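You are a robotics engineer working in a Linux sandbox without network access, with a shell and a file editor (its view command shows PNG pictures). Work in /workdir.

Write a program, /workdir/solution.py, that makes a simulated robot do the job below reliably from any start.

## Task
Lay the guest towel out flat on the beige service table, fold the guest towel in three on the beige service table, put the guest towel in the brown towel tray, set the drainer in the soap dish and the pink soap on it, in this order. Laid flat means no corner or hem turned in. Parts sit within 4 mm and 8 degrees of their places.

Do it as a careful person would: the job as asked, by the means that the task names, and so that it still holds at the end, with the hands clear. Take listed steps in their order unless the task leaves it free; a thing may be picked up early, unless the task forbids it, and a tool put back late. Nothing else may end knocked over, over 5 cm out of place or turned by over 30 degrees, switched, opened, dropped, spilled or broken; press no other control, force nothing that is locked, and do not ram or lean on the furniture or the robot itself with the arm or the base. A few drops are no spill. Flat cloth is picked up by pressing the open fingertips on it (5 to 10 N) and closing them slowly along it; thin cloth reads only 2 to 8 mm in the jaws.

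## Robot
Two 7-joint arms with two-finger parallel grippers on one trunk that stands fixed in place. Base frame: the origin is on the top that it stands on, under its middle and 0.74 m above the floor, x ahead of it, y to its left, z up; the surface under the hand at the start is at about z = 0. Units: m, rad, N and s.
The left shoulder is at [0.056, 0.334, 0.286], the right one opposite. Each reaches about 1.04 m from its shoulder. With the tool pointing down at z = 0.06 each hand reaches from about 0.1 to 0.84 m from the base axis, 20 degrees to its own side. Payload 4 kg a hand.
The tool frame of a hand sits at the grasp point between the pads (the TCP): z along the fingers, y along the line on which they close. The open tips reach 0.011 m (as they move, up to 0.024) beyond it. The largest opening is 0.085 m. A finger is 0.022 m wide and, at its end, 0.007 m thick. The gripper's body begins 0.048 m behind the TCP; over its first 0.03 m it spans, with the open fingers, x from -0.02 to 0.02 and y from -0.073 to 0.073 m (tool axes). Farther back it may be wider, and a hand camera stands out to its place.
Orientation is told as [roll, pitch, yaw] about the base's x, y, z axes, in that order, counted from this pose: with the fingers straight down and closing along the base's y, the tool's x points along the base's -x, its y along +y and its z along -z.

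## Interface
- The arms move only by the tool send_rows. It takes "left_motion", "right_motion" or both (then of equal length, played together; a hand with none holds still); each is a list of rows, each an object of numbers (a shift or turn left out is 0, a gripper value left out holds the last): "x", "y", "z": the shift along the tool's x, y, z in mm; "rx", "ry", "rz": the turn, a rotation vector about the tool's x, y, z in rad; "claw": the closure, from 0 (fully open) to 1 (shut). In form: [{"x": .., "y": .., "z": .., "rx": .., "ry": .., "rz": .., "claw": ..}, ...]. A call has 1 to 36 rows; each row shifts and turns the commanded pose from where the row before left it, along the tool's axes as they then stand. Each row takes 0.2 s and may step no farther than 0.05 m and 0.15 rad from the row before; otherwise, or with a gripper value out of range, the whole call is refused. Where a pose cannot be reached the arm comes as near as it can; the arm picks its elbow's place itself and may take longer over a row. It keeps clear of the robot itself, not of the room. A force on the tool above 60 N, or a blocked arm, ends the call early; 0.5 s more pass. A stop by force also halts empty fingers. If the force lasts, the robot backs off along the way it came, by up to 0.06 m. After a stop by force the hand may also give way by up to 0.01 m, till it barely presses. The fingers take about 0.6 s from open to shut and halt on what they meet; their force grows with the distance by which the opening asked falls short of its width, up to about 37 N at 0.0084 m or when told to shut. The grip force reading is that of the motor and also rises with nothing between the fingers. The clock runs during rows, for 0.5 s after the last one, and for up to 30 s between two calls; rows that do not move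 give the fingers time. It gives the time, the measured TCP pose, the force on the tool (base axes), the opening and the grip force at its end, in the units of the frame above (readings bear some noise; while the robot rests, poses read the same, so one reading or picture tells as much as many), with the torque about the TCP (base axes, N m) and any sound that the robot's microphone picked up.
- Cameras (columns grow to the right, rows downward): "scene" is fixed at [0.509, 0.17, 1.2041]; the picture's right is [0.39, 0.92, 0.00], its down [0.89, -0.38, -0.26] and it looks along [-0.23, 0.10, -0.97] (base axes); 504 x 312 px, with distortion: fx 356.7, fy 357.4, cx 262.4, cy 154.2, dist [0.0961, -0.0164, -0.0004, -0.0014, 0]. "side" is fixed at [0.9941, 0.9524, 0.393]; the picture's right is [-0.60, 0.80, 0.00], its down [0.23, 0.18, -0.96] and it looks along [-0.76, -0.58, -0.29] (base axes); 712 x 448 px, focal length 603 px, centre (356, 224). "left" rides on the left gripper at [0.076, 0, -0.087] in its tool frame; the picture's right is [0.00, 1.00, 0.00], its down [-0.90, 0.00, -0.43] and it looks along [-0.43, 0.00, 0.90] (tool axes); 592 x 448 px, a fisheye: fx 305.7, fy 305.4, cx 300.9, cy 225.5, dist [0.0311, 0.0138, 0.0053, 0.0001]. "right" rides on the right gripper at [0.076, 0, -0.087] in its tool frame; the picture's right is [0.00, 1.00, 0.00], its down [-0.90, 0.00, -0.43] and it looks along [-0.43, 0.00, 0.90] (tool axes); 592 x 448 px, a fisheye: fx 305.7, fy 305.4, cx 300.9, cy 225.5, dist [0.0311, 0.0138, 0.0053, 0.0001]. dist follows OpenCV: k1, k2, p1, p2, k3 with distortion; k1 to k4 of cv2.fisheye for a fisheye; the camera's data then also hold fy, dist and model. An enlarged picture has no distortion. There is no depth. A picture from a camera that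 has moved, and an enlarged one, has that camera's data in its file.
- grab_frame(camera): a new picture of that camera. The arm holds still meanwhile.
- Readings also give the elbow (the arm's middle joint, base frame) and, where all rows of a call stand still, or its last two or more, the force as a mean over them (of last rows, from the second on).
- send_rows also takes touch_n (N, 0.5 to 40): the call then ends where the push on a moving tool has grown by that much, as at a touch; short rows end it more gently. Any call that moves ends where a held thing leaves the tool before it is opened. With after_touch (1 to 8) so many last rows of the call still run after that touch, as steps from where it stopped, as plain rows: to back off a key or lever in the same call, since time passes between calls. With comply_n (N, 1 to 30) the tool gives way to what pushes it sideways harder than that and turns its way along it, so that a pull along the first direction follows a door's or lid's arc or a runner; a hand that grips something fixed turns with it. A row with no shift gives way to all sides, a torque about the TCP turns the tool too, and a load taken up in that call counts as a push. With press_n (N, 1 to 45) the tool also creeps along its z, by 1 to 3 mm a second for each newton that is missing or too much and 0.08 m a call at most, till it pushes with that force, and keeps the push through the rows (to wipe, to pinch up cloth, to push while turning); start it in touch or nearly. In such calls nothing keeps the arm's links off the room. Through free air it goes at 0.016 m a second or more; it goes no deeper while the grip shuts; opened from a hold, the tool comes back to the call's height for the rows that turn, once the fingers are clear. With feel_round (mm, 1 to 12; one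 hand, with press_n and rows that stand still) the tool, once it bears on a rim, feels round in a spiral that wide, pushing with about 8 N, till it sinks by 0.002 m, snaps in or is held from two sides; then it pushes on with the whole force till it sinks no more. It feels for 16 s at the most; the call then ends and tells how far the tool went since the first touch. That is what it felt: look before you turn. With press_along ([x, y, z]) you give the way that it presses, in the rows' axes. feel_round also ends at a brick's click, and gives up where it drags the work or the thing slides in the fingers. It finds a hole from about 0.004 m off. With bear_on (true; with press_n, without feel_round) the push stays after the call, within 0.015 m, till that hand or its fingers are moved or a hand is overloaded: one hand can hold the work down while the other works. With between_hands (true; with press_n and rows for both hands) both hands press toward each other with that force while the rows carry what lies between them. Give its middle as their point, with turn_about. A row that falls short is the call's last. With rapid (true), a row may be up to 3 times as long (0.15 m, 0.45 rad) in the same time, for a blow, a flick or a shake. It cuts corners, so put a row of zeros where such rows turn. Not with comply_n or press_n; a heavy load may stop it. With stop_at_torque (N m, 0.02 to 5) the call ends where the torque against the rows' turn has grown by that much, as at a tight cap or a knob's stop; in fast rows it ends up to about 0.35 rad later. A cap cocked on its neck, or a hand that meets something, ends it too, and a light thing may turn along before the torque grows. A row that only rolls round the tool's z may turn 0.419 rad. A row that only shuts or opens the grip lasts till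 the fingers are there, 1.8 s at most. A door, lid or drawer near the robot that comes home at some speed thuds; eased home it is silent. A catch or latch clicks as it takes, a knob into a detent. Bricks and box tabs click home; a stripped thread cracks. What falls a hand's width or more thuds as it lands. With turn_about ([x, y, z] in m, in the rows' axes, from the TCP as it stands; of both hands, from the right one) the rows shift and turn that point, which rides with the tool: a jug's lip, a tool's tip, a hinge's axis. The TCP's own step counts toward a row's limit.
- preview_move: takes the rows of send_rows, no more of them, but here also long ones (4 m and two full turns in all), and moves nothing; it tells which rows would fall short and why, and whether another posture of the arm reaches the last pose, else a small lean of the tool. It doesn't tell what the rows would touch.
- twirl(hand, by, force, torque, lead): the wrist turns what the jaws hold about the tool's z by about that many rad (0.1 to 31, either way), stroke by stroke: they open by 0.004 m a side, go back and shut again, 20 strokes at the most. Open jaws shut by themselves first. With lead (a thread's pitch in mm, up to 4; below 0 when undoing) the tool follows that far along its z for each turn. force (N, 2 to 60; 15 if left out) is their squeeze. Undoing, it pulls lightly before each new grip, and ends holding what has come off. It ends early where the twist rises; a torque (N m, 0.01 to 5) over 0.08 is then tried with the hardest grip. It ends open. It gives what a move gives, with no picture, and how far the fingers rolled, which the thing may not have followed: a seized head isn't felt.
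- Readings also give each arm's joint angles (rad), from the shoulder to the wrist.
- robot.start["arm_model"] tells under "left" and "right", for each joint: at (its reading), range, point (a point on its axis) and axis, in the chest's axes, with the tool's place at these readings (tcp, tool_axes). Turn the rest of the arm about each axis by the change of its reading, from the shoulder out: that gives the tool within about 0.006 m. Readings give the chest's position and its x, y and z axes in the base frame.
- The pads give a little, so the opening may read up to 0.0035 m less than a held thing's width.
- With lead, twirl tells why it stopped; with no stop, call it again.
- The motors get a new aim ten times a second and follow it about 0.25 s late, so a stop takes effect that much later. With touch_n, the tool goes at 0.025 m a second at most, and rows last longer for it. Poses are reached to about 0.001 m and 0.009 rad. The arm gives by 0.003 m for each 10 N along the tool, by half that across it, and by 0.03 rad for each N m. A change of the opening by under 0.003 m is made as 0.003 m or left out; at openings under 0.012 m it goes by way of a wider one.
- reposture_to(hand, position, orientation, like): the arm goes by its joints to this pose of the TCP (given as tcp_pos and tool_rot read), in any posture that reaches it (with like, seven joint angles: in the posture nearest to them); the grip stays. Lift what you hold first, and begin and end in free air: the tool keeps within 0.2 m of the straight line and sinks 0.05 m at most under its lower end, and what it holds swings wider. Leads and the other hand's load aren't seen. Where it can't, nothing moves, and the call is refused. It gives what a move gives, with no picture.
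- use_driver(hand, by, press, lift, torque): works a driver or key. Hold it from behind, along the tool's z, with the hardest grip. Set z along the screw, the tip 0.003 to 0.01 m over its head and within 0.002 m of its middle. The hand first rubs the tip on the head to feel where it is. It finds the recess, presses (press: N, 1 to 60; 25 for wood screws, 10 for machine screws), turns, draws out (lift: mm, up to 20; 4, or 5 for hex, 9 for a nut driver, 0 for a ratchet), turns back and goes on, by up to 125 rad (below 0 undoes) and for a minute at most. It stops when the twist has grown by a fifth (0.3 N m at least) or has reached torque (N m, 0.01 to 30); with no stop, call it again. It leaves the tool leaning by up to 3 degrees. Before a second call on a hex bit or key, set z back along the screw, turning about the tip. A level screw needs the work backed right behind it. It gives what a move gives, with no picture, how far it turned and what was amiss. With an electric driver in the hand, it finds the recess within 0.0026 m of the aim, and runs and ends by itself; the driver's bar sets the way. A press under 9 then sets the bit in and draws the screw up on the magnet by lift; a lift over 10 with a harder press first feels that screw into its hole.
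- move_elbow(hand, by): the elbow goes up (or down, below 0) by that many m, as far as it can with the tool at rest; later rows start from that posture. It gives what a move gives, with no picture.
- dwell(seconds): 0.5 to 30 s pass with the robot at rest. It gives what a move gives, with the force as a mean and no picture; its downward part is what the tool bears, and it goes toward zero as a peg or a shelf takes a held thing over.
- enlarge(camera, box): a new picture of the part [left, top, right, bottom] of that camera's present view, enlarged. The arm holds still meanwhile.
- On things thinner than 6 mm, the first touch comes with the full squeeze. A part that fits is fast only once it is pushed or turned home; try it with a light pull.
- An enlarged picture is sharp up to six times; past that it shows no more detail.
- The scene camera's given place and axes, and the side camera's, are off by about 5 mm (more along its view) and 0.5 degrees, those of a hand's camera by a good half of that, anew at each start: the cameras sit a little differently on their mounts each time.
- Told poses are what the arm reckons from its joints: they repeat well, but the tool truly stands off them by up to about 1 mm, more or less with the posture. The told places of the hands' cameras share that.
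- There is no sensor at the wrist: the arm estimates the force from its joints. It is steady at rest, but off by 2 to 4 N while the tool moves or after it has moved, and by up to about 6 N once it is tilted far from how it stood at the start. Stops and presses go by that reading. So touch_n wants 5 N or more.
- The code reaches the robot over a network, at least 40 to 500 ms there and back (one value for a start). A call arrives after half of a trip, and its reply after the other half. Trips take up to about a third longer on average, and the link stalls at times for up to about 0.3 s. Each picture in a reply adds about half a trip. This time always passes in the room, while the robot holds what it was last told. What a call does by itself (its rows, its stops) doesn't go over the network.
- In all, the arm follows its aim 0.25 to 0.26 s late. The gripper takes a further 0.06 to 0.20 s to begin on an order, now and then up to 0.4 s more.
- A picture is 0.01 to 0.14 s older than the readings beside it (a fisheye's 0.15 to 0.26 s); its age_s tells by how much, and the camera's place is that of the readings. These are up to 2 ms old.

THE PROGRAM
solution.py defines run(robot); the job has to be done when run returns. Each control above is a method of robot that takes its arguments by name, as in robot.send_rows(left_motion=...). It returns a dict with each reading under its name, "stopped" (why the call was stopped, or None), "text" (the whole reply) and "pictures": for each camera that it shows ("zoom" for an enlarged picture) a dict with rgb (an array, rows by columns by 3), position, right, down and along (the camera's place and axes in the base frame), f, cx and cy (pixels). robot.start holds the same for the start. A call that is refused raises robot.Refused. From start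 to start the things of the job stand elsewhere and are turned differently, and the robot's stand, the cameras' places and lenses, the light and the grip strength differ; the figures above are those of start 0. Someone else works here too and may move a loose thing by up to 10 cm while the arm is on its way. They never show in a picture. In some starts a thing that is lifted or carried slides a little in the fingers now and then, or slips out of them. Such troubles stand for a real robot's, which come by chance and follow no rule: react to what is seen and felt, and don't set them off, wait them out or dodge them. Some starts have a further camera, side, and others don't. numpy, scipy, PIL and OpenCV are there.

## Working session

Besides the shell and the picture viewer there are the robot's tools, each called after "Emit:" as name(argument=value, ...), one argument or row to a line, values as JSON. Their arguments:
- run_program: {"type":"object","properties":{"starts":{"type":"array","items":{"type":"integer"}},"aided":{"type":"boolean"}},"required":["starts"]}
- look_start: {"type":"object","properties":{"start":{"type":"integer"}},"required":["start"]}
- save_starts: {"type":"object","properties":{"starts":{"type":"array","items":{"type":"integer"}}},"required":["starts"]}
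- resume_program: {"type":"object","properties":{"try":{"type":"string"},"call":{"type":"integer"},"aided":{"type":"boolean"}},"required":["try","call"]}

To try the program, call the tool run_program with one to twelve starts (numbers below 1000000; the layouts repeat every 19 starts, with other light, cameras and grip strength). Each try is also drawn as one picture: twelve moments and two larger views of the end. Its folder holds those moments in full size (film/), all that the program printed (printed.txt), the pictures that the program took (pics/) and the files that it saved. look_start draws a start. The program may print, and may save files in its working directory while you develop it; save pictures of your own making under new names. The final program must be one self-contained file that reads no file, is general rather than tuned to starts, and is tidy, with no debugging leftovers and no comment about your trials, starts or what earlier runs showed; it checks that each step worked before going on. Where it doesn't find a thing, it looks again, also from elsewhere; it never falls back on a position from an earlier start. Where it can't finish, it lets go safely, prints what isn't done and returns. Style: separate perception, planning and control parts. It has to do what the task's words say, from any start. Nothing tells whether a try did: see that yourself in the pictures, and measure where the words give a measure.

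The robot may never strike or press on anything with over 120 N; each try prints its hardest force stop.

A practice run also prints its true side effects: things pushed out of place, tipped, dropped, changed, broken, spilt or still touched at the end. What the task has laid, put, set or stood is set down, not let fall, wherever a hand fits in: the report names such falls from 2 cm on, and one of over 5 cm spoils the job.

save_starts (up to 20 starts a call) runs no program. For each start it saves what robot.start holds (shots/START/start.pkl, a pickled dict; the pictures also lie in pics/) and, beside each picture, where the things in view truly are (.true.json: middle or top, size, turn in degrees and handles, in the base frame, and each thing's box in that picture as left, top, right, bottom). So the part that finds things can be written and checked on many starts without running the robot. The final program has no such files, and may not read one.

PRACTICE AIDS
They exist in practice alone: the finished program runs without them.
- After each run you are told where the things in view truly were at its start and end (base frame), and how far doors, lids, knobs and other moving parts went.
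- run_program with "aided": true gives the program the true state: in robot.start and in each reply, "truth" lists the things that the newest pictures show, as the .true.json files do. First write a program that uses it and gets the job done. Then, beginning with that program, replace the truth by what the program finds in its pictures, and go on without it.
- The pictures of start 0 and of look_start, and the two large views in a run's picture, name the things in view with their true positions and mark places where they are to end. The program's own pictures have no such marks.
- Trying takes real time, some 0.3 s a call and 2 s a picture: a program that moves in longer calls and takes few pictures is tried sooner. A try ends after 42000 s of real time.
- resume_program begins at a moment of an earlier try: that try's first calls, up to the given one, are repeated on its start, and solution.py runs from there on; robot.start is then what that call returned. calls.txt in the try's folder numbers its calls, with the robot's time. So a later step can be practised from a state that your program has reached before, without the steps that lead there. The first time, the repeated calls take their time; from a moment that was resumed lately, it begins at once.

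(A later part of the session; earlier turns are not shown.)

```bash
cd /workdir && cat src/20_kinematics.py src/22_table.py
```

```text
# ======================================================================================
# Planning: the robot's body
# ======================================================================================

SHOULDER_HEIGHT, UPPER_ARM, FOREARM, WRIST_TO_TIP = 0.286, 0.421, 0.314, 0.335
CAMERA_PLACE = np.array([0.076, 0.0, -0.087 - TCP_TO_TIP])
CAMERA_AXES = np.array([[0.0, 1.0, 0.0], [-0.903, 0.0, -0.43], [-0.43, 0.0, 0.903]])

# Balls that cover a hand (from the TCP): x, y, share of the gap added to y, z and radius.
FINGER_BALLS = [(0, 0.004, 0.5, 0.010, 0.012), (0, 0.008, 0.5, -0.012, 0.015),
                (0, 0.030, 0.25, -0.040, 0.022), (0, 0.048, 0, -0.068, 0.025),
                (0.055, 0.025, 0, -0.170, 0.030)]
HAND_BALLS = np.array(
    [(x, side * y, side * share, z, r) for x, y, share, z, r in FINGER_BALLS for side in (1, -1)]
    + [(0.076, 0, 0, -0.100, 0.026), (-0.045, 0, 0, -0.100, 0.028), (0, 0, 0, -0.085, 0.040),
       (0, 0, 0, -0.130, 0.045), (0, 0, 0, -0.180, 0.048), (0, 0, 0, -0.240, 0.055),
       (0, 0, 0, -0.310, 0.060)])
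FINGER_COUNT, HAND_COUNT = 4, len(HAND_BALLS)
FOREARM_SHARES, UPPER_ARM_SHARES = np.array([0.25, 0.5, 0.75]), np.linspace(0, 0.8, 5)
BALL_RADII = np.r_[HAND_BALLS[:, 4], [0.055] * 3, [0.067] * 5]

# Balls that cover the arms' columns and the leaning pole between them: x, y, z and radius.
FIXED_BALLS = np.array(
    [(*base, z, r) for base in BASES.values()
     for z, r in ((0.03, 0.052), (0.09, 0.052), (0.15, 0.052), (0.22, 0.06), (0.286, 0.067))]
    + [(0, 0, 0.03, 0.05), (0.025, 0, 0.09, 0.04), (-0.05, 0, 0.1, 0.045)]
    + [(-0.27 * rise, 0, 0.1 + rise, 0.03) for rise in np.arange(0.04, 0.9, 0.05)])


def other(hand):
    return HANDS[1 - HANDS.index(hand)]


def easy_yaw(hand, xy):
    """The yaw that centres the wrist in its range: the camera faces away from the shoulder."""
    return bearing(np.asarray(xy) - BASES[hand]) + math.pi


def least_lean(hand, xy, z, towards=None, tilt=np.zeros(2)):
    """The lean nearest to a tilt that lets the arm reach a place with its joints off their ends.

    The fingers lean along the line `towards`, or else along the line from the shoulder.
    """
    offset = np.asarray(xy, float) - BASES[hand]
    towards = unit(offset) if towards is None else towards + 0 * offset
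    steps = np.arange(1, 24) // 2 * 0.1 * (-1.0) ** np.arange(23)
    leans = tilt[..., None, :] + steps[:, None] * towards[..., None, :]
    level, down = np.sin(norm(leans))[..., None] * unit(leans), np.cos(norm(leans))
    wrist = offset[..., None, :] - WRIST_TO_TIP * level
    out, up = norm(wrist), np.asarray(z)[..., None] + WRIST_TO_TIP * down - SHOULDER_HEIGHT
    span = np.hypot(out, up)
    bend = (span ** 2 - UPPER_ARM ** 2 + FOREARM ** 2) / (2 * span * FOREARM)
    forearm = np.arctan2(up, out) - np.arccos(np.clip(bend, -1, 1))
    straightness = np.cos(forearm) * (unit(wrist) * level).sum(-1) - np.sin(forearm) * down
    fine = (span > 0.275) & (span < 0.70) & (out > 0.13) & (straightness > math.cos(1.8))
    return tilt + steps[fine.argmax(-1)][..., None] * towards


def air_pose(hand, xy, z, yaw, gap):
    return pose(xy, z, yaw, gap, least_lean(hand, xy, z))


def ball_gaps(centres, radii, other_centres, other_radii):
    """Surface distances between two sets of balls, for a batch of placements."""
    squares = ((centres ** 2).sum(-1)[..., None] + (other_centres ** 2).sum(-1)[..., None, :]
               - 2 * centres @ np.swapaxes(other_centres, -1, -2))
    return np.sqrt(np.maximum(squares, 0)) - radii[:, None] - other_radii


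class Arm:
    """One arm's kinematics, for a batch of postures at a time."""

    def __init__(self, start, hand):
        model, chest = start["arm_model"][hand], np.array(start["chest position"])
        self.zero, self.limits = np.array(model["at"]), np.array(model["range"])
        self.points, self.axes = np.array(model["point"]) + chest, unit(np.array(model["axis"]))
        self.tool = np.array(model["tool_axes"]).T
        self.tip = np.array(model["tcp"]) + chest + TCP_TO_TIP * self.tool[:, 2]
        self.spins = np.cross(self.axes[:, None], -np.eye(3))

    def forward(self, joints):
        """The fingertips' place, the tool's axes, and a point on and the axis of each joint."""
        angles = (joints - self.zero)[..., None, None]
        turns = np.eye(3) + np.sin(angles) * self.spins + (1 - np.cos(angles)) * (self.spins @ self.spins)
        frame, point = turns[:, 0], np.broadcast_to(self.points[0], (len(joints), 3))
        points, axes = [point], [frame @ self.axes[0]]
        for i in range(1, 7):
            point = point + frame @ (self.points[i] - self.points[i - 1])
            frame = frame @ turns[:, i]
            points.append(point)
            axes.append(frame @ self.axes[i])
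        tip = point + frame @ (self.tip - self.points[6])
        return tip, frame @ self.tool, np.stack(points, 1), np.stack(axes, 1)

    def follow(self, joints, poses, rounds=2):
        """Step to the poses by the least joint motion, as the robot does; also the miss."""
        goal = tool_axes(poses)
        for _ in range(rounds):
            tip, frame, points, axes = self.forward(joints)
            twist = np.cross(frame, goal, axis=1).sum(-1) / 2
            error = np.hstack([poses[:, :3] - tip, 0.3 * twist])
            columns = np.concatenate([np.cross(axes, tip[:, None] - points), 0.3 * axes], -1)
            gram = np.swapaxes(columns, 1, 2) @ columns + 2e-5 * np.eye(6)
            joints = joints + np.clip((columns @ np.linalg.solve(gram, error[..., None]))[..., 0], -0.7, 0.7)
        return joints, norm(error)

    def balls(self, joints, gaps):
        tip, frame, points, _ = self.forward(joints)
        local = np.tile(HAND_BALLS[:, [0, 1, 3]] - (0, 0, TCP_TO_TIP), (len(joints), 1, 1))
        local[..., 1] += HAND_BALLS[:, 2] * np.reshape(gaps, (-1, 1))
        shoulder, elbow, wrist = points[:, 1:2], points[:, 3:4], points[:, 5:6]
        return np.hstack([tip[:, None] + local @ np.swapaxes(frame, 1, 2),
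                          wrist + FOREARM_SHARES[:, None] * (elbow - wrist),
                          elbow + UPPER_ARM_SHARES[:, None] * (shoulder - elbow)])


def stage(**paths):
    """Waypoints for one or both hands, as arrays of candidates by waypoints by pose."""
    return {hand: np.stack(np.broadcast_arrays(*[np.atleast_2d(p) for p in path]), 1)
            for hand, path in paths.items()}


def rows_between(start, end, step=0.045, turn=0.14):
    change = end - start
    return np.maximum(norm(change[..., :3]) / step, 1.05 * norm(change[..., 3:6]) / turn)


class Rehearsal:
    """Plays candidate paths on the arm models and rates them for reach, room and time."""

    def __init__(self, arms, joints, poses, solids, count):
        self.arms, self.solids = arms, solids
        self.joints = {h: np.tile(joints[h], (count, 1)) for h in HANDS}
        self.poses = {h: np.tile(poses[h], (count, 1)) for h in HANDS}
        self.balls = {h: arms[h].balls(self.joints[h], self.poses[h][:, GAP]) for h in HANDS}
        self.alive = np.arange(count)
        self.strain, self.rows = np.zeros(count), np.zeros(count)
        self.least_room = np.minimum(self._room(HANDS).min(1) - 0.003, 0)

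    def _room(self, hands):
        """The least room to the things on the table, and to the table and the robot."""
        things = [np.full(len(self.alive), 1.0)]
        robot = [ball_gaps(self.balls["left"], BALL_RADII, self.balls["right"], BALL_RADII).min((1, 2))]
        for hand in hands:
            balls, radii = self.balls[hand][:, :HAND_COUNT + 3], BALL_RADII[:HAND_COUNT + 3]
            robot.append(ball_gaps(balls, radii, FIXED_BALLS[:, :3], FIXED_BALLS[:, 3]).min((1, 2)))
            robot.append((balls[..., 2] - radii)[:, FINGER_COUNT:].min(1) + 0.01)
            if (balls[..., 2] - radii).min() < 0.1:
                for box in self.solids:
                    away = np.hypot(np.maximum(box.distance(balls), 0), np.maximum(balls[..., 2] - box.top, 0))
                    things.append((away - radii).min(1))
        return np.array([np.min(things, 0), np.min(robot, 0)])

    def _step(self, poses):
        fine, strain = np.ones(len(self.alive), bool), np.zeros(len(self.alive))
        for hand, target in poses.items():
            arm = self.arms[hand]
            joints, miss = arm.follow(self.joints[hand], target)
            slack = np.minimum(joints - arm.limits[:, 0], arm.limits[:, 1] - joints).min(1)
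            slack = np.minimum(slack, joints[:, 3] - 0.25)
            fine &= (miss < 0.025) & (slack > 0.03)
            strain += np.maximum(1 - slack / 0.2, 0) ** 2 + 0.15 * joints[:, 2] ** 2
            self.joints[hand], self.poses[hand] = joints, target
            self.balls[hand] = arm.balls(joints, target[:, GAP])
        things, robot = self._room(poses)
        strain += np.maximum(1 - things / 0.015, 0) ** 2 + 2 * np.maximum(1 - robot / 0.04, 0) ** 2
        self.strain = np.maximum(self.strain, strain)
        return fine & (things > self.least_room[0]) & (robot > self.least_room[1])

    def play(self, paths):
        """Play one stage; the candidates that fail in it drop out."""
        for k in range(max(path.shape[1] for path in paths.values())):
            if not len(self.alive):
                return
            starts = dict(self.poses)
            ends = {h: path[self.alive % len(path), min(k, path.shape[1] - 1)] for h, path in paths.items()}
            rows = np.max([rows_between(starts[h], ends[h]) for h in ends], 0)
            steps, fine = max(1, math.ceil(rows.max() / 1.3)), np.ones(len(self.alive), bool)
            for i in range(1, steps + 1):
                fine &= self._step({h: starts[h] + (ends[h] - starts[h]) * i / steps for h in ends})
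            self.rows += rows
            for name in ("alive", "strain", "rows"):
                setattr(self, name, getattr(self, name)[fine])
            for state in (self.joints, self.poses, self.balls):
                state.update({h: state[h][fine] for h in HANDS})

    def costs(self):
        return self.strain + 0.01 * self.rows


# ======================================================================================
# Planning: where the towel can lie, and where to take hold of it
# ======================================================================================

class Table:
    """The free part of the table top, between the robot and the things that stand on it."""
    CELL = 0.005

    def __init__(self, boxes):
        posts = [*BASES.values(), np.zeros(2)]
        corners = np.vstack([box.corners() for box in boxes] + posts)
        self.origin = corners.min(0) - 0.08
        counts = ((corners.max(0) + 0.08 - self.origin) / self.CELL).astype(int)
        self.cells = self.origin + self.CELL * np.moveaxis(np.indices(counts), 0, -1)
        hull = ConvexHull(corners).equations
        self.rooms = np.min([0.025 - (self.cells @ hull[:, :2].T + hull[:, 2]).max(-1)]
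                            + [box.distance(self.cells) for box in boxes]
                            + [norm(self.cells - post) - 0.05 for post in posts], 0)

    def room(self, xy):
        """The distance to the nearest thing or to the end of the known top."""
        index = np.rint((xy - self.origin) / self.CELL).astype(int)
        return self.rooms[np.clip(index[..., 0], 0, self.rooms.shape[0] - 1),
                          np.clip(index[..., 1], 0, self.rooms.shape[1] - 1)]

    def least_room(self, shape, origins, angles):
        """The room round and inside a shape, for each origin and angle."""
        middle = np.mean(shape, 0)
        points = np.vstack([ring(middle + scale * (shape - middle), step) for scale, step in ((1, 0.04), (0.7, 0.06), (0.3, 0.08))])
        return self.room(origins[:, None] + turned(points, np.reshape(angles, (-1, 1)))).min(1)

    def places(self, shape, angles, each, count, wanted):
        """A spread of the roomiest origins and angles for a shape."""
        origins, found = self.cells[::2, ::2][self.rooms[::2, ::2] > 0], []
        for angle in angles:
            rooms = self.least_room(shape, origins, angle)
            for rank in range(each):
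                best = rooms.argmax()
                found.append((*origins[best], angle, crowding(rooms[best], wanted) + 0.03 * rank))
                rooms[norm(origins - origins[best]) < 0.035] = -1.0
        found = np.array(sorted(found, key=lambda place: place[3])[:count])
        return found[:, :2], found[:, 2]


def crowding(room, wanted):
    return np.maximum(1 - room / wanted, 0) ** 2 + np.maximum(-room / 0.02, 0) ** 2


DRAG = 0.04
CORNER_GAP, CORNER_DEPTH, CORNER_INSET = 0.05, 0.02, 0.02
GATHERED = CORNER_DEPTH + CORNER_GAP / 2
DIAGONAL = math.hypot(TOWEL_LENGTH, TOWEL_WIDTH)
SPANS = np.array([TOWEL_WIDTH, TOWEL_LENGTH, DIAGONAL]) - 2 * CORNER_INSET


@dataclass(frozen=True)
class Grip:
    """A pinch on the cloth. The fingers close across the direction `along`.

    The cloth lies to the left of that direction (side 1), to its right (-1) or on both sides (0).
    """
    spot: np.ndarray
    along: float
    side: int = 0
    gap: float = CORNER_GAP


@dataclass(frozen=True)
class Hold:
    """A way to hold the towel up: the grips, how far apart they end and how far the cloth hangs."""
    grips: tuple
    span: float
    hang: float
    neat: bool = False
    pile: float = 0.025
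    drag: float = DRAG
    drop: float = 0.012

    @property
    def slack(self):
        return self.span > 0 and not self.neat

    @property
    def footprint(self):
        """The ground that the cloth sweeps, from the middle of the grips, dragged along x."""
        half = max(self.span / 2 + CORNER_INSET, 0.07)
        back = half if self.span < SPANS[1] + 0.03 else 0.14
        reach = -self.hang - self.drag
        return np.array([(GATHERED, half), (reach, back), (reach, -back), (GATHERED, -half)])


ONE_HANDED = Hold((), 0.0, DIAGONAL - 0.05, drop=0.02)


def hang_for(span):
    """How far the towel hangs from two corners that are taut at this distance."""
    return np.interp(span, SPANS + (0.03, -0.02, 0), (TOWEL_LENGTH, TOWEL_WIDTH, TOWEL_WIDTH)) - GATHERED


def corner_grip(corner, along, side):
    return Grip(corner + CORNER_INSET * along + side * CORNER_DEPTH * normal(along), bearing(along), side)


def edge_grips(first, second):
    """Grips near two corners that follow each other anticlockwise, closing across their edge."""
    along = unit(second - first)
    return corner_grip(first, along, 1), corner_grip(second, -along, -1)


def tip_grip(tip, towards):
    """A grip on a tip, across the edge that leads towards a place; a narrow tip is taken whole."""
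    if tip.angle < math.radians(68):
        return Grip(tip.place + 0.025 * tip.inward, bearing(tip.inward))
    along, side = max((tip.ahead, 1), (tip.behind, -1), key=lambda edge: edge[0] @ (towards - tip.place))
    spot = tip.place + CORNER_DEPTH / math.sin(min(tip.angle, 2.0) / 2) * tip.inward
    return Grip(spot, bearing(along), side)


def hem_likeness(outline, first, second):
    """From 0 to 1: how much the outline between two tips looks like one whole hem."""
    line = second.place - first.place
    bow = cross(unit(line), outline.stretch(first.index, second.index) - first.place)
    short = min((side - norm(line) for side in (TOWEL_WIDTH, TOWEL_LENGTH)), key=abs)
    flaws = [short / (0.025 if short > 0 else 0.015), bow.min() / 0.02, bow.max() / 0.025]
    return math.exp(-np.square(flaws).sum() / 2)


def corner_chance(tip, last_held):
    """The chance that a tip is a corner of the towel. What hung lowest ends up far from the hands."""
    chance = np.interp(math.degrees(tip.angle), (70, 100, 125), (0.45, 0.3, 0.05))
    if len(last_held):
        chance *= np.interp(norm(last_held - tip.place).min(), (0.12, 0.25), (1.0, 1.5))
    return chance + (0.95 - chance) * tip.crispness


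def pair_holds(outline, last_held):
    """Holds by two tips, the most promising first."""
    rated = []
    for first, second in itertools.permutations(outline.tips(), 2):
        hem = hem_likeness(outline, first, second)
        if hem < 0.1 and (first.index > second.index or hem_likeness(outline, second, first) >= 0.1):
            continue
        if hem > 0.4 and min(first.angle, second.angle) > math.radians(68):
            grips = edge_grips(first.place, second.place)
        else:
            grips = tip_grip(first, second.place), tip_grip(second, first.place)
        apart = norm(grips[0].spot - grips[1].spot)
        if apart < 0.15:
            continue
        promise = corner_chance(first, last_held) * corner_chance(second, last_held) * (1 + 3 * hem)
        if len(last_held) == 2 and all(norm(last_held - grip.spot).min() < 0.05 for grip in grips):
            promise *= 0.1
        if apart > SPANS[1] + 0.02:
            promise *= 0.7 if outline.area < 0.6 * TOWEL_LENGTH * TOWEL_WIDTH else 0.02
        span = max(apart, SPANS[min(np.searchsorted(SPANS, apart - 0.015), 2)])
        if hem > 0.7 and min(first.crispness, second.crispness) > 0.4:
            rated.append((promise, Hold(grips, apart, hang_for(apart), neat=True)))
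        else:
            rated.append((promise, Hold(grips, span, hang_for(span))))
        for turns in ((1, 0), (0, 1), (1, 1)):
            crosswise = tuple(replace(grip, along=grip.along + turn * (grip.side or 1) * math.pi / 2, side=0)
                              for grip, turn in zip(grips, turns))
            rated.append((0.6 * promise, Hold(crosswise, span, hang_for(span))))
    return [hold for _, hold in sorted(rated, key=lambda pair: -pair[0])]


def tip_holds(outline, last_held):
    """Holds by one tip, the likeliest corner first."""
    tips = sorted(outline.tips(), key=lambda tip: -corner_chance(tip, last_held))
    return [replace(ONE_HANDED, grips=(tip_grip(tip, outline.centre),)) for tip in tips]


def bunch_holds(outline, middle, angle):
    """Holds by a wide pinch into the heap, along a line and nearer to its ends if that can be."""
    spots = [middle + offset * heading(angle) for offset in (0.05, -0.05, 0.025, -0.025, 0.0)]
    return [Hold((Grip(spot, angle + math.pi / 2, gap=0.07),), 0.0, 0.38, pile=0.05, drop=0.035)
            for spot in spots if outline.depth(spot) > 0.015]
```

```bash
cd /workdir && cat src/24_planner.py src/30_control.py
```

```text
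# ======================================================================================
# Planning: hand paths
# ======================================================================================

HOVER = 0.10
VIEW_LINE, CLOSE_VIEW = -0.29, 0.19
LAYING_ARC = (0.0, 1.0), (0.25, 0.88), (0.5, 0.68), (0.8, 0.36)
STANDING = ("tub", "towel tray", "soap tray")
FOLD_ARCH, FOLD_HEIGHT, FOLD_TILT, FOLD_GAP, FOLD_SWEEP, FOLD_PINCH = 0.06, 0.018, 0.0, 0.05, 0.0, 0.05


def rest_pose(hand):
    out = heading(0.3 if hand == "left" else -0.3)
    return pose(BASES[hand] + 0.37 * out, 0.30, bearing(out) + math.pi, OPEN, 0.3 * out)


def variants(*counts):
    return np.indices(counts).reshape(len(counts), -1)


def low_pose(hand, xy, z, yaw, gap, tilt=np.zeros(2)):
    """A pose near the table; to reach it the hand leans only so that both tips stay level."""
    return pose(xy, z, yaw, gap, least_lean(hand, xy, z, heading(yaw), tilt))


def grip_pose(hand, spot, along, gap, flipped):
    """The pose for a grip, with the hand turned one way round or the other."""
    yaw = nearest_turn(along, easy_yaw(hand, spot) - math.pi / 2) + math.pi * flipped
    return low_pose(hand, spot, 0.005, yaw, gap)


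def viewing_pose(point, height, yaw, gap, lean):
    """The pose whose camera sees a point from that height above it, just ahead of the fingers."""
    axes = tool_axes(pose(point[XY], 0.0, yaw, gap, lean))
    sight = axes @ CAMERA_AXES.T @ [0.0, VIEW_LINE, 1.0]
    tip = point + sight * (height / sight[..., Z])[..., None] - axes @ CAMERA_PLACE
    return pose(tip[..., XY], tip[..., Z], yaw, gap, lean)


def moved_with(poses, before, after, turn):
    """The poses, carried along by a box that goes to another one's place and turns by so much."""
    return pose(after.centre + turned(poses[..., XY] - before.centre, turn), poses[..., Z] + after.top - before.top,
                poses[..., YAW] + turn, poses[..., GAP], turned(poses[..., LEAN], turn))


def turn_across(drags, line, other_way):
    """The turn that sets a line across the drag, the short way round or the other."""
    turn = nearest_turn(drags + math.pi / 2 - line, 0.0)
    return turn - other_way * math.pi * np.where(turn < 0, -1, 1)


def release_stage(carries, gap=CORNER_GAP, sweep=0.0):
    ends = {hand: altered(path[-1], gap=gap) for hand, path in carries.items()}
    return stage(**{hand: [end, altered(end, sweep), altered(end, sweep, z=HOVER)] for hand, end in ends.items()})


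def laying_stages(held, twists, hold, ends, drags, turn, floor):
    """From the held poses: hang the towel up, turn it, pull it taut and drag it out to the ends."""
    way, middle = heading(drags), np.mean([poses[..., XY] for poses in held.values()], 0)
    top = min(max(hold.hang, 0.4 * hold.slack) + hold.pile + 0.03, 0.53)
    starts, hoists, pulls, carries = ends - (hold.hang + hold.drag) * way, {}, {}, {}
    for (hand, now), twist in zip(held.items(), twists):
        arm, yaw = now[..., XY] - middle, now[..., YAW] + turn + twist
        hoists[hand] = [air_pose(hand, middle + share * (starts - middle) + turned(arm, share * turn), top,
                                 now[..., YAW] + share * turn + twist, 0.0) for share in np.linspace(0, 1, 5)]
        out = unit(turned(arm, turn))
        pulls[hand] = [air_pose(hand, starts + out * (SPANS[2] / 2 + 0.005), top, yaw, 0.0)]
        end = ends + out * hold.span / 2
        carries[hand] = [air_pose(hand, end - ((1 - along) * hold.hang + hold.drag) * way,
                                  floor + up * hold.hang + 0.025, yaw, 0.0) for along, up in LAYING_ARC]
        carries[hand] += [low_pose(hand, end - hold.drag * way, floor + hold.drop + 0.03, yaw, 0.0),
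                          low_pose(hand, end, floor + hold.drop, yaw, 0.0)]
    stages = {"hoist": stage(**hoists)}
    if hold.slack:
        stages["pull"] = stage(**pulls)
    return {**stages, "carry": stage(**carries), "release": release_stage(carries)}


def shifted_plan(plan, shifts):
    """The plan with each hand's pinch shifted."""
    return {name: {hand: altered(poses, shifts[hand]) for hand, poses in paths.items()}
            if name in ("descend", "touch", "lift") else paths for name, paths in plan.items()}


class Planner:
    """Makes candidate paths and picks the best. A plan maps its stages to each hand's waypoints."""

    def __init__(self, hands, things):
        self.hands, self.things = hands, things
        self._layout = self._flat = None
        self.arms = {hand: Arm(hands.robot.start, hand) for hand in HANDS}
        self.rest_joints = {hand: self.arms[hand].follow(np.array([[-0.3, -0.08, 0, 1.9, 0, 1.0, 0]]),
                                                         rest_pose(hand)[None], 12)[0][0] for hand in HANDS}

    def table(self):
        return Table([self.things[name] for name in STANDING])

    def _solids(self):
        boxes = [wall for name in ("tub", "towel tray") if name in self.things for wall in rim_walls(self.things[name])]
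        if "soap tray" in self.things:
            boxes.append(replace(self.things["soap tray"], top=TRAY_FLOOR + SIZES["soap"][2]))
        return boxes

    def _rate(self, stages, count, from_rest=False, solids=None):
        """Each candidate's cost; infinite where it can't be played."""
        joints = self.rest_joints if from_rest else {hand: self.hands.joints(hand) for hand in HANDS}
        poses = {hand: rest_pose(hand) for hand in HANDS} if from_rest else self.hands.aim
        rehearsal = Rehearsal(self.arms, joints, poses, self._solids() if solids is None else solids, count)
        for paths in stages.values():
            rehearsal.play(paths)
        costs = np.full(count, np.inf)
        costs[rehearsal.alive] = rehearsal.costs()
        return costs

    def _choose(self, options, solids=None):
        """The cheapest plan among batches of candidates with their extra costs, or None."""
        best, least = None, np.inf
        for stages, extra in options:
            costs = self._rate(stages, len(extra), solids=solids) + extra
            i = costs.argmin()
            if costs[i] < least:
                least = costs[i]
                best = {name: {hand: path[i % len(path)] for hand, path in paths.items()}
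                        for name, paths in stages.items()}
        return best

    def _approach(self, targets):
        """Rise, then go to the targets; a hand without one goes to rest."""
        return stage(**{hand: [altered(now, z=max(now[Z], HOVER)), targets.get(hand, rest_pose(hand))]
                        for hand, now in self.hands.aim.items()})

    def look(self, points, hands=HANDS):
        """A pose from which one hand's camera sees as many of the points as it can."""
        middle = (points.min(0) + points.max(0)) / 2
        turn, tilt, height = variants(11, 4, 6)
        options = []
        for hand in hands:
            yaw = easy_yaw(hand, middle) + 0.35 * (turn - 5)
            lean = 0.2 * tilt[:, None] * unit(middle - BASES[hand])
            poses = viewing_pose(at_height(middle, 0.0), 0.30 + 0.07 * height, yaw, OPEN, lean)
            axes = tool_axes(poses)
            camera = poses[:, :3] + axes @ CAMERA_PLACE
            local = (at_height(points, 0.0) - camera[:, None]) @ axes @ CAMERA_AXES.T
            flat = unit(local[..., :2]) * np.arctan2(norm(local[..., :2]), local[..., 2])[..., None]
            seen = clear_of_fingers(flat[..., 0], flat[..., 1] + 0.02) & (flat[..., 1] > -0.68) & (norm(flat) < 0.88)
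            extra = 15 * (1 - seen.mean(1)) + 0.08 * height + 2 * norm(unit(camera - at_height(middle, 0.0))[:, XY]) ** 2
            keep = np.argsort(extra)[:120]
            options.append(({"approach": self._approach({hand: poses[keep]}), "camera": stage(**{hand: [poses[keep]]})},
                            extra[keep]))
        return self._choose(options)

    def _pinching(self, pinches, pile=0.025):
        """The stages that bring the hands down on the cloth and lift it a little."""
        return {
            "approach": self._approach({h: altered(p, z=HOVER + pile - 0.025, gap=OPEN) for h, p in pinches.items()}),
            "descend": stage(**{h: [altered(p, z=pile + 0.04), altered(p, z=pile)] for h, p in pinches.items()}),
            "touch": stage(**{h: [p] for h, p in pinches.items()}),
            "lift": stage(**{h: [altered(p, z=pile + 0.02, gap=0.0)] for h, p in pinches.items()}),
        }

    def flat_places(self):
        """Middles and angles at which the towel can lie flat and be folded, with a cost."""
        layout = np.vstack([self.things[name].corners() for name in STANDING])
        if self._layout is None or norm(layout - self._layout).max() > 0.02:
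            shape = Box(np.zeros(2), 0.0, TOWEL_LENGTH, TOWEL_WIDTH).corners()
            centres, angles = self.table().places(shape, np.arange(24) * math.pi / 24, 10, 120, 0.03)
            self._layout, self._flat = layout, (centres, angles, np.minimum(self._folding_costs(centres, angles), 6.0))
        return self._flat

    def places_for(self, hold):
        """Where to drag the towel out: the hands' last place, their direction and a cost."""
        table, side, wanted = self.table(), np.abs(SPANS - hold.span).argmin(), 0.03
        if side < 2 and abs(SPANS[side] - hold.span) < 0.04:
            centres, angles, costs = (np.concatenate([part, part]) for part in self.flat_places())
            angles += side * math.pi / 2 + np.repeat((0, math.pi), len(angles) // 2)
            ends = centres + (hold.hang - GATHERED) / 2 * heading(angles)
        else:
            wanted, costs = 0.08, 0.0
            ends, angles = table.places(hold.footprint, np.arange(24) * math.pi / 12, 4, 64, wanted)
        costs = 0.5 * costs + wanted / 0.03 * crowding(table.least_room(hold.footprint, ends, angles), wanted)
        keep = np.argsort(costs)[:40]
        return ends[keep], angles[keep], costs[keep]

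    def lay(self, hold, places, floor=0.0):
        """Pinch the towel, lift it till it hangs free, and drag it out at one of the places."""
        grips = hold.grips
        place, other_way, *flips = variants(len(places[0]), 2, *[2] * len(grips))
        ends, drags, costs = (part[place] for part in places)
        lines = [bearing(b.spot - a.spot) for a, b in zip(grips, grips[::-1])] if hold.span else [grips[0].along]
        twists = [nearest_turn(line - grip.along, 0.0, 2 * math.pi) for line, grip in zip(lines, grips)]
        turn = turn_across(drags, lines[0], other_way)
        overturned = sum(grip.side * np.sin(drags - line - turn) > 0 for line, grip in zip(lines, grips))
        costs = costs + overturned * (10.0 if hold.neat else 0.15 * hold.slack)
        options = []
        for hands in itertools.permutations(HANDS, len(grips)):
            pinches = {hand: grip_pose(hand, grip.spot, grip.along, grip.gap, flipped)
                       for hand, grip, flipped in zip(hands, grips, flips)}
            stages = {**self._pinching(pinches, hold.pile), **laying_stages(pinches, twists, hold, ends, drags, turn, floor)}
            options.append((stages, np.where(costs < 10, costs, np.inf)))
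        return self._choose(options)

    def lay_held(self, holders, hold, places):
        """Drag out the towel that these hands already hold up."""
        aim = self.hands.aim
        place, other_way = variants(len(places[0]), 2)
        ends, drags, costs = (part[place] for part in places)
        line = bearing(aim["left"][XY] - aim["right"][XY]) if hold.span else aim[holders[0]][YAW]
        turn = turn_across(drags, line, other_way)
        stages = laying_stages({hand: aim[hand] for hand in holders}, (0.0, 0.0), hold, ends, drags, turn, 0.0)
        stages = {"approach": self._approach({hand: aim[hand] for hand in holders}), **stages}
        return self._choose([(stages, costs + 0.2 * np.abs(turn))])

    def _folds(self, spots, inward, travel):
        """For a batch of edges, the ways to carry the gripped spots over; the variants of an edge lie together."""
        edge, *flips = variants(len(inward), *[2] * len(spots))
        way = heading(inward[edge])
        for hands in itertools.permutations(HANDS, len(spots)):
            pinches, carries = {}, {}
            for hand, spot, flipped in zip(hands, spots, flips):
                pinch = pinches[hand] = grip_pose(hand, spot[edge], inward[edge] + math.pi / 2, FOLD_PINCH, flipped)
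                carries[hand] = [low_pose(hand, spot[edge] + way * travel * (1 - math.cos(math.pi * share)) / 2,
                                          FOLD_HEIGHT * share + FOLD_ARCH * math.sin(math.pi * share), pinch[:, YAW],
                                          0.0, -FOLD_TILT * share * way) for share in (0.15, 0.3, 0.5, 0.7, 0.85, 1.0)]
            stages = self._pinching(pinches)
            stages["lift"] = stage(**{hand: path[:1] for hand, path in carries.items()})
            yield {**stages, "carry": stage(**carries), "release": release_stage(carries, FOLD_GAP, FOLD_SWEEP * way)}, np.zeros(len(edge))

    def fold(self, grips, travel):
        inward = grips[0].along + grips[0].side * math.pi / 2
        return self._choose(self._folds([grip.spot[None] for grip in grips], np.array([inward]), travel))

    def _folding_costs(self, centres, angles):
        """How awkward it is to fold both ends of a towel that lies flat at these places."""
        centres, inward = np.vstack([centres, centres]), np.r_[angles, angles + math.pi]
        spots = [centres + turned(np.array([CORNER_DEPTH - TOWEL_LENGTH / 2, side * SPANS[0] / 2]), inward)
                 for side in (1, -1)]
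        costs = []
        for stages, extra in self._folds(spots, inward, 2 * (TOWEL_LENGTH / 3 - GATHERED)):
            stages["approach"] = {hand: path[:, 1:] for hand, path in stages["approach"].items()}
            costs.append(self._rate(stages, len(extra), from_rest=True))
        return np.min(costs, 0).reshape(2, -1, 4).min(-1).mean(0)


# ======================================================================================
# Control
# ======================================================================================

class Slip(Setback):
    """What a hand held has left it."""


class Hands:
    """Drives the hands through poses and checks that they arrive."""

    def __init__(self, robot):
        self.robot, self.reading = robot, robot.start
        self.aim = {}
        for hand in HANDS:
            wrist = self.joints(hand)[6] * (1 if hand == "right" else -1)
            self.aim[hand] = self._measured(hand, easy_yaw(hand, self.place(hand)[XY]) + wrist,
                                            min(self.opening(hand), OPEN))

    def _turn(self, hand):
        return Rotation.from_euler("xyz", self.reading[hand + "_tool_rot"]).as_matrix()

    def place(self, hand):
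        return np.array(self.reading[hand + "_tcp_pos"]) - TCP_TO_TIP * self._turn(hand)[:, 2]

    def joints(self, hand):
        return np.array(self.reading[hand + "_joint angles"])

    def opening(self, hand):
        return self.reading[hand + "_opening"]

    def holds(self, hand):
        return self.aim[hand][GAP] < self.opening(hand) - 0.001

    def _measured(self, hand, near_yaw, gap):
        turn = self._turn(hand)
        lean = unit(-turn[:2, 2]) * math.acos(min(1.0, turn[2, 2]))
        upright = turn_matrices(at_height(normal(lean), 0.0)) @ turn
        yaw = nearest_turn(bearing(upright[:2, 0]), near_yaw, 2 * math.pi)
        return pose(self.place(hand)[XY], self.place(hand)[Z], yaw, gap, lean)

    def _aim_at_measured(self, hands):
        for hand in hands:
            self.aim[hand] = self._measured(hand, self.aim[hand][YAW], self.aim[hand][GAP])

    def _call(self, name, **arguments):
        try:
            reply = getattr(self.robot, name)(**arguments)
        except self.robot.Refused as refusal:
            raise Setback(f"{name} was refused: {refusal}") from None
        if "left_tcp_pos" in reply:
            self.reading = reply
        return reply

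    @staticmethod
    def _row(start, end):
        axes, end_axes = tool_axes(start), tool_axes(end)
        shift = 1000 * axes.T @ ((end - start)[:3] - TCP_TO_TIP * (end_axes - axes)[:, 2])
        turn = Rotation.from_matrix(axes.T @ end_axes).as_rotvec()
        row = dict(zip(("x", "y", "z", "rx", "ry", "rz"), map(float, np.r_[shift, turn])))
        if abs(end[GAP] - start[GAP]) > 1e-6:
            row["claw"] = float(np.clip(1 - end[GAP] / OPEN, 0, 1))
        return row

    def _send(self, rows, **options):
        """Rows are steps, so each call counts them from where the hands are measured to be."""
        motions = {hand + "_motion": list(map(self._row, [self.aim[hand], *poses], poses))
                   for hand, poses in rows.items()}
        reply = self._call("send_rows", **motions, **options)
        for hand, poses in rows.items():
            last = poses[-1] if not reply["stopped"] else poses[norm(poses[:, :3] - self.place(hand)).argmin()]
            self.aim[hand] = self._measured(hand, last[YAW], last[GAP])
        return reply

    def _rows(self, paths, step):
        paths = {hand: np.atleast_2d(path) for hand, path in paths.items()}
        rows, starts = {hand: [] for hand in paths}, self.aim
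        for k in range(max(map(len, paths.values()))):
            ends = {hand: path[min(k, len(path) - 1)] for hand, path in paths.items()}
            count = max(1, math.ceil(max(rows_between(starts[h], ends[h], step) for h in ends) - 0.03))
            for hand in ends:
                rows[hand] += list(np.linspace(starts[hand], ends[hand], count + 1)[1:])
            starts = ends
        return {hand: np.array(poses) for hand, poses in rows.items()}

    def move(self, paths, step=0.044):
        """Pass through the waypoints, both hands in step; go on while one still holds on."""
        rows = self._rows(paths, step)
        while True:
            part = {hand: poses[:36] for hand, poses in rows.items()}
            reply = self._send(part)
            misses = np.max([norm(part[h][:, :3] - self.place(h)) for h in part], 0)
            done = len(misses)
            if "left the tool" in (reply["stopped"] or ""):
                if not any(map(self.holds, part)):
                    raise Slip("the load slipped out of the fingers")
                done = misses.argmin() + 1
            elif reply["stopped"] or misses[-1] > 0.025:
                raise Setback(reply["stopped"] or "a hand fell short")
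            if done >= max(map(len, rows.values())):
                return
            rows = self._rows({hand: poses[done:] for hand, poses in rows.items()}, 1.1 * step)

    def feel(self, ends, force=6.0):
        """Go slowly towards the poses; tell whether a force ended it."""
        rows = {hand: poses[:36] for hand, poses in self._rows(ends, 0.005).items()}
        return bool(self._send(rows, touch_n=force)["stopped"])

    def pinch(self, hands, force=6.0, stages=2):
        """Shut the fingers while their tips keep pressing down."""
        shares = np.linspace(1, 0, stages + 1)[1:]
        rows = {hand: altered(self.aim[hand], gap=self.aim[hand][GAP] * shares) for hand in hands}
        reply = self._send(rows, press_n=force, press_along=[0, 0, 1])
        if reply["stopped"]:
            raise Setback(reply["stopped"])

    def tighten(self, hands):
        """Tell the fingers to shut once more where they have halted with a weak grip."""
        weak = {hand + "_motion": [{"claw": 1.0}] for hand in hands if self.reading[hand + "_grasp_force"] < 13}
        if weak:
            self._call("send_rows", **weak)

    def set_gap(self, hands, gap):
        self.move({hand: altered(self.aim[hand], gap=gap) for hand in hands})

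    def reposture(self, hand, target, joints):
        axes = tool_axes(target)
        reply = self._call("reposture_to", hand=hand, like=list(map(float, joints)),
                           position=(target[:3] - TCP_TO_TIP * axes[:, 2]).tolist(),
                           orientation=Rotation.from_matrix(axes @ FINGERS_DOWN).as_euler("xyz").tolist())
        self.aim[hand] = altered(target, gap=self.aim[hand][GAP])
        if reply["stopped"] or norm(target[:3] - self.place(hand)) > 0.015:
            self._aim_at_measured([hand])
            raise Setback(reply["stopped"] or "the arm did not reach its posture")

    def picture(self, camera):
        return self._call("grab_frame", camera=camera)["pictures"][camera]

    def enlargement(self, camera, box):
        return self._call("enlarge", camera=camera, box=[int(v) for v in box])["pictures"]["zoom"]
```

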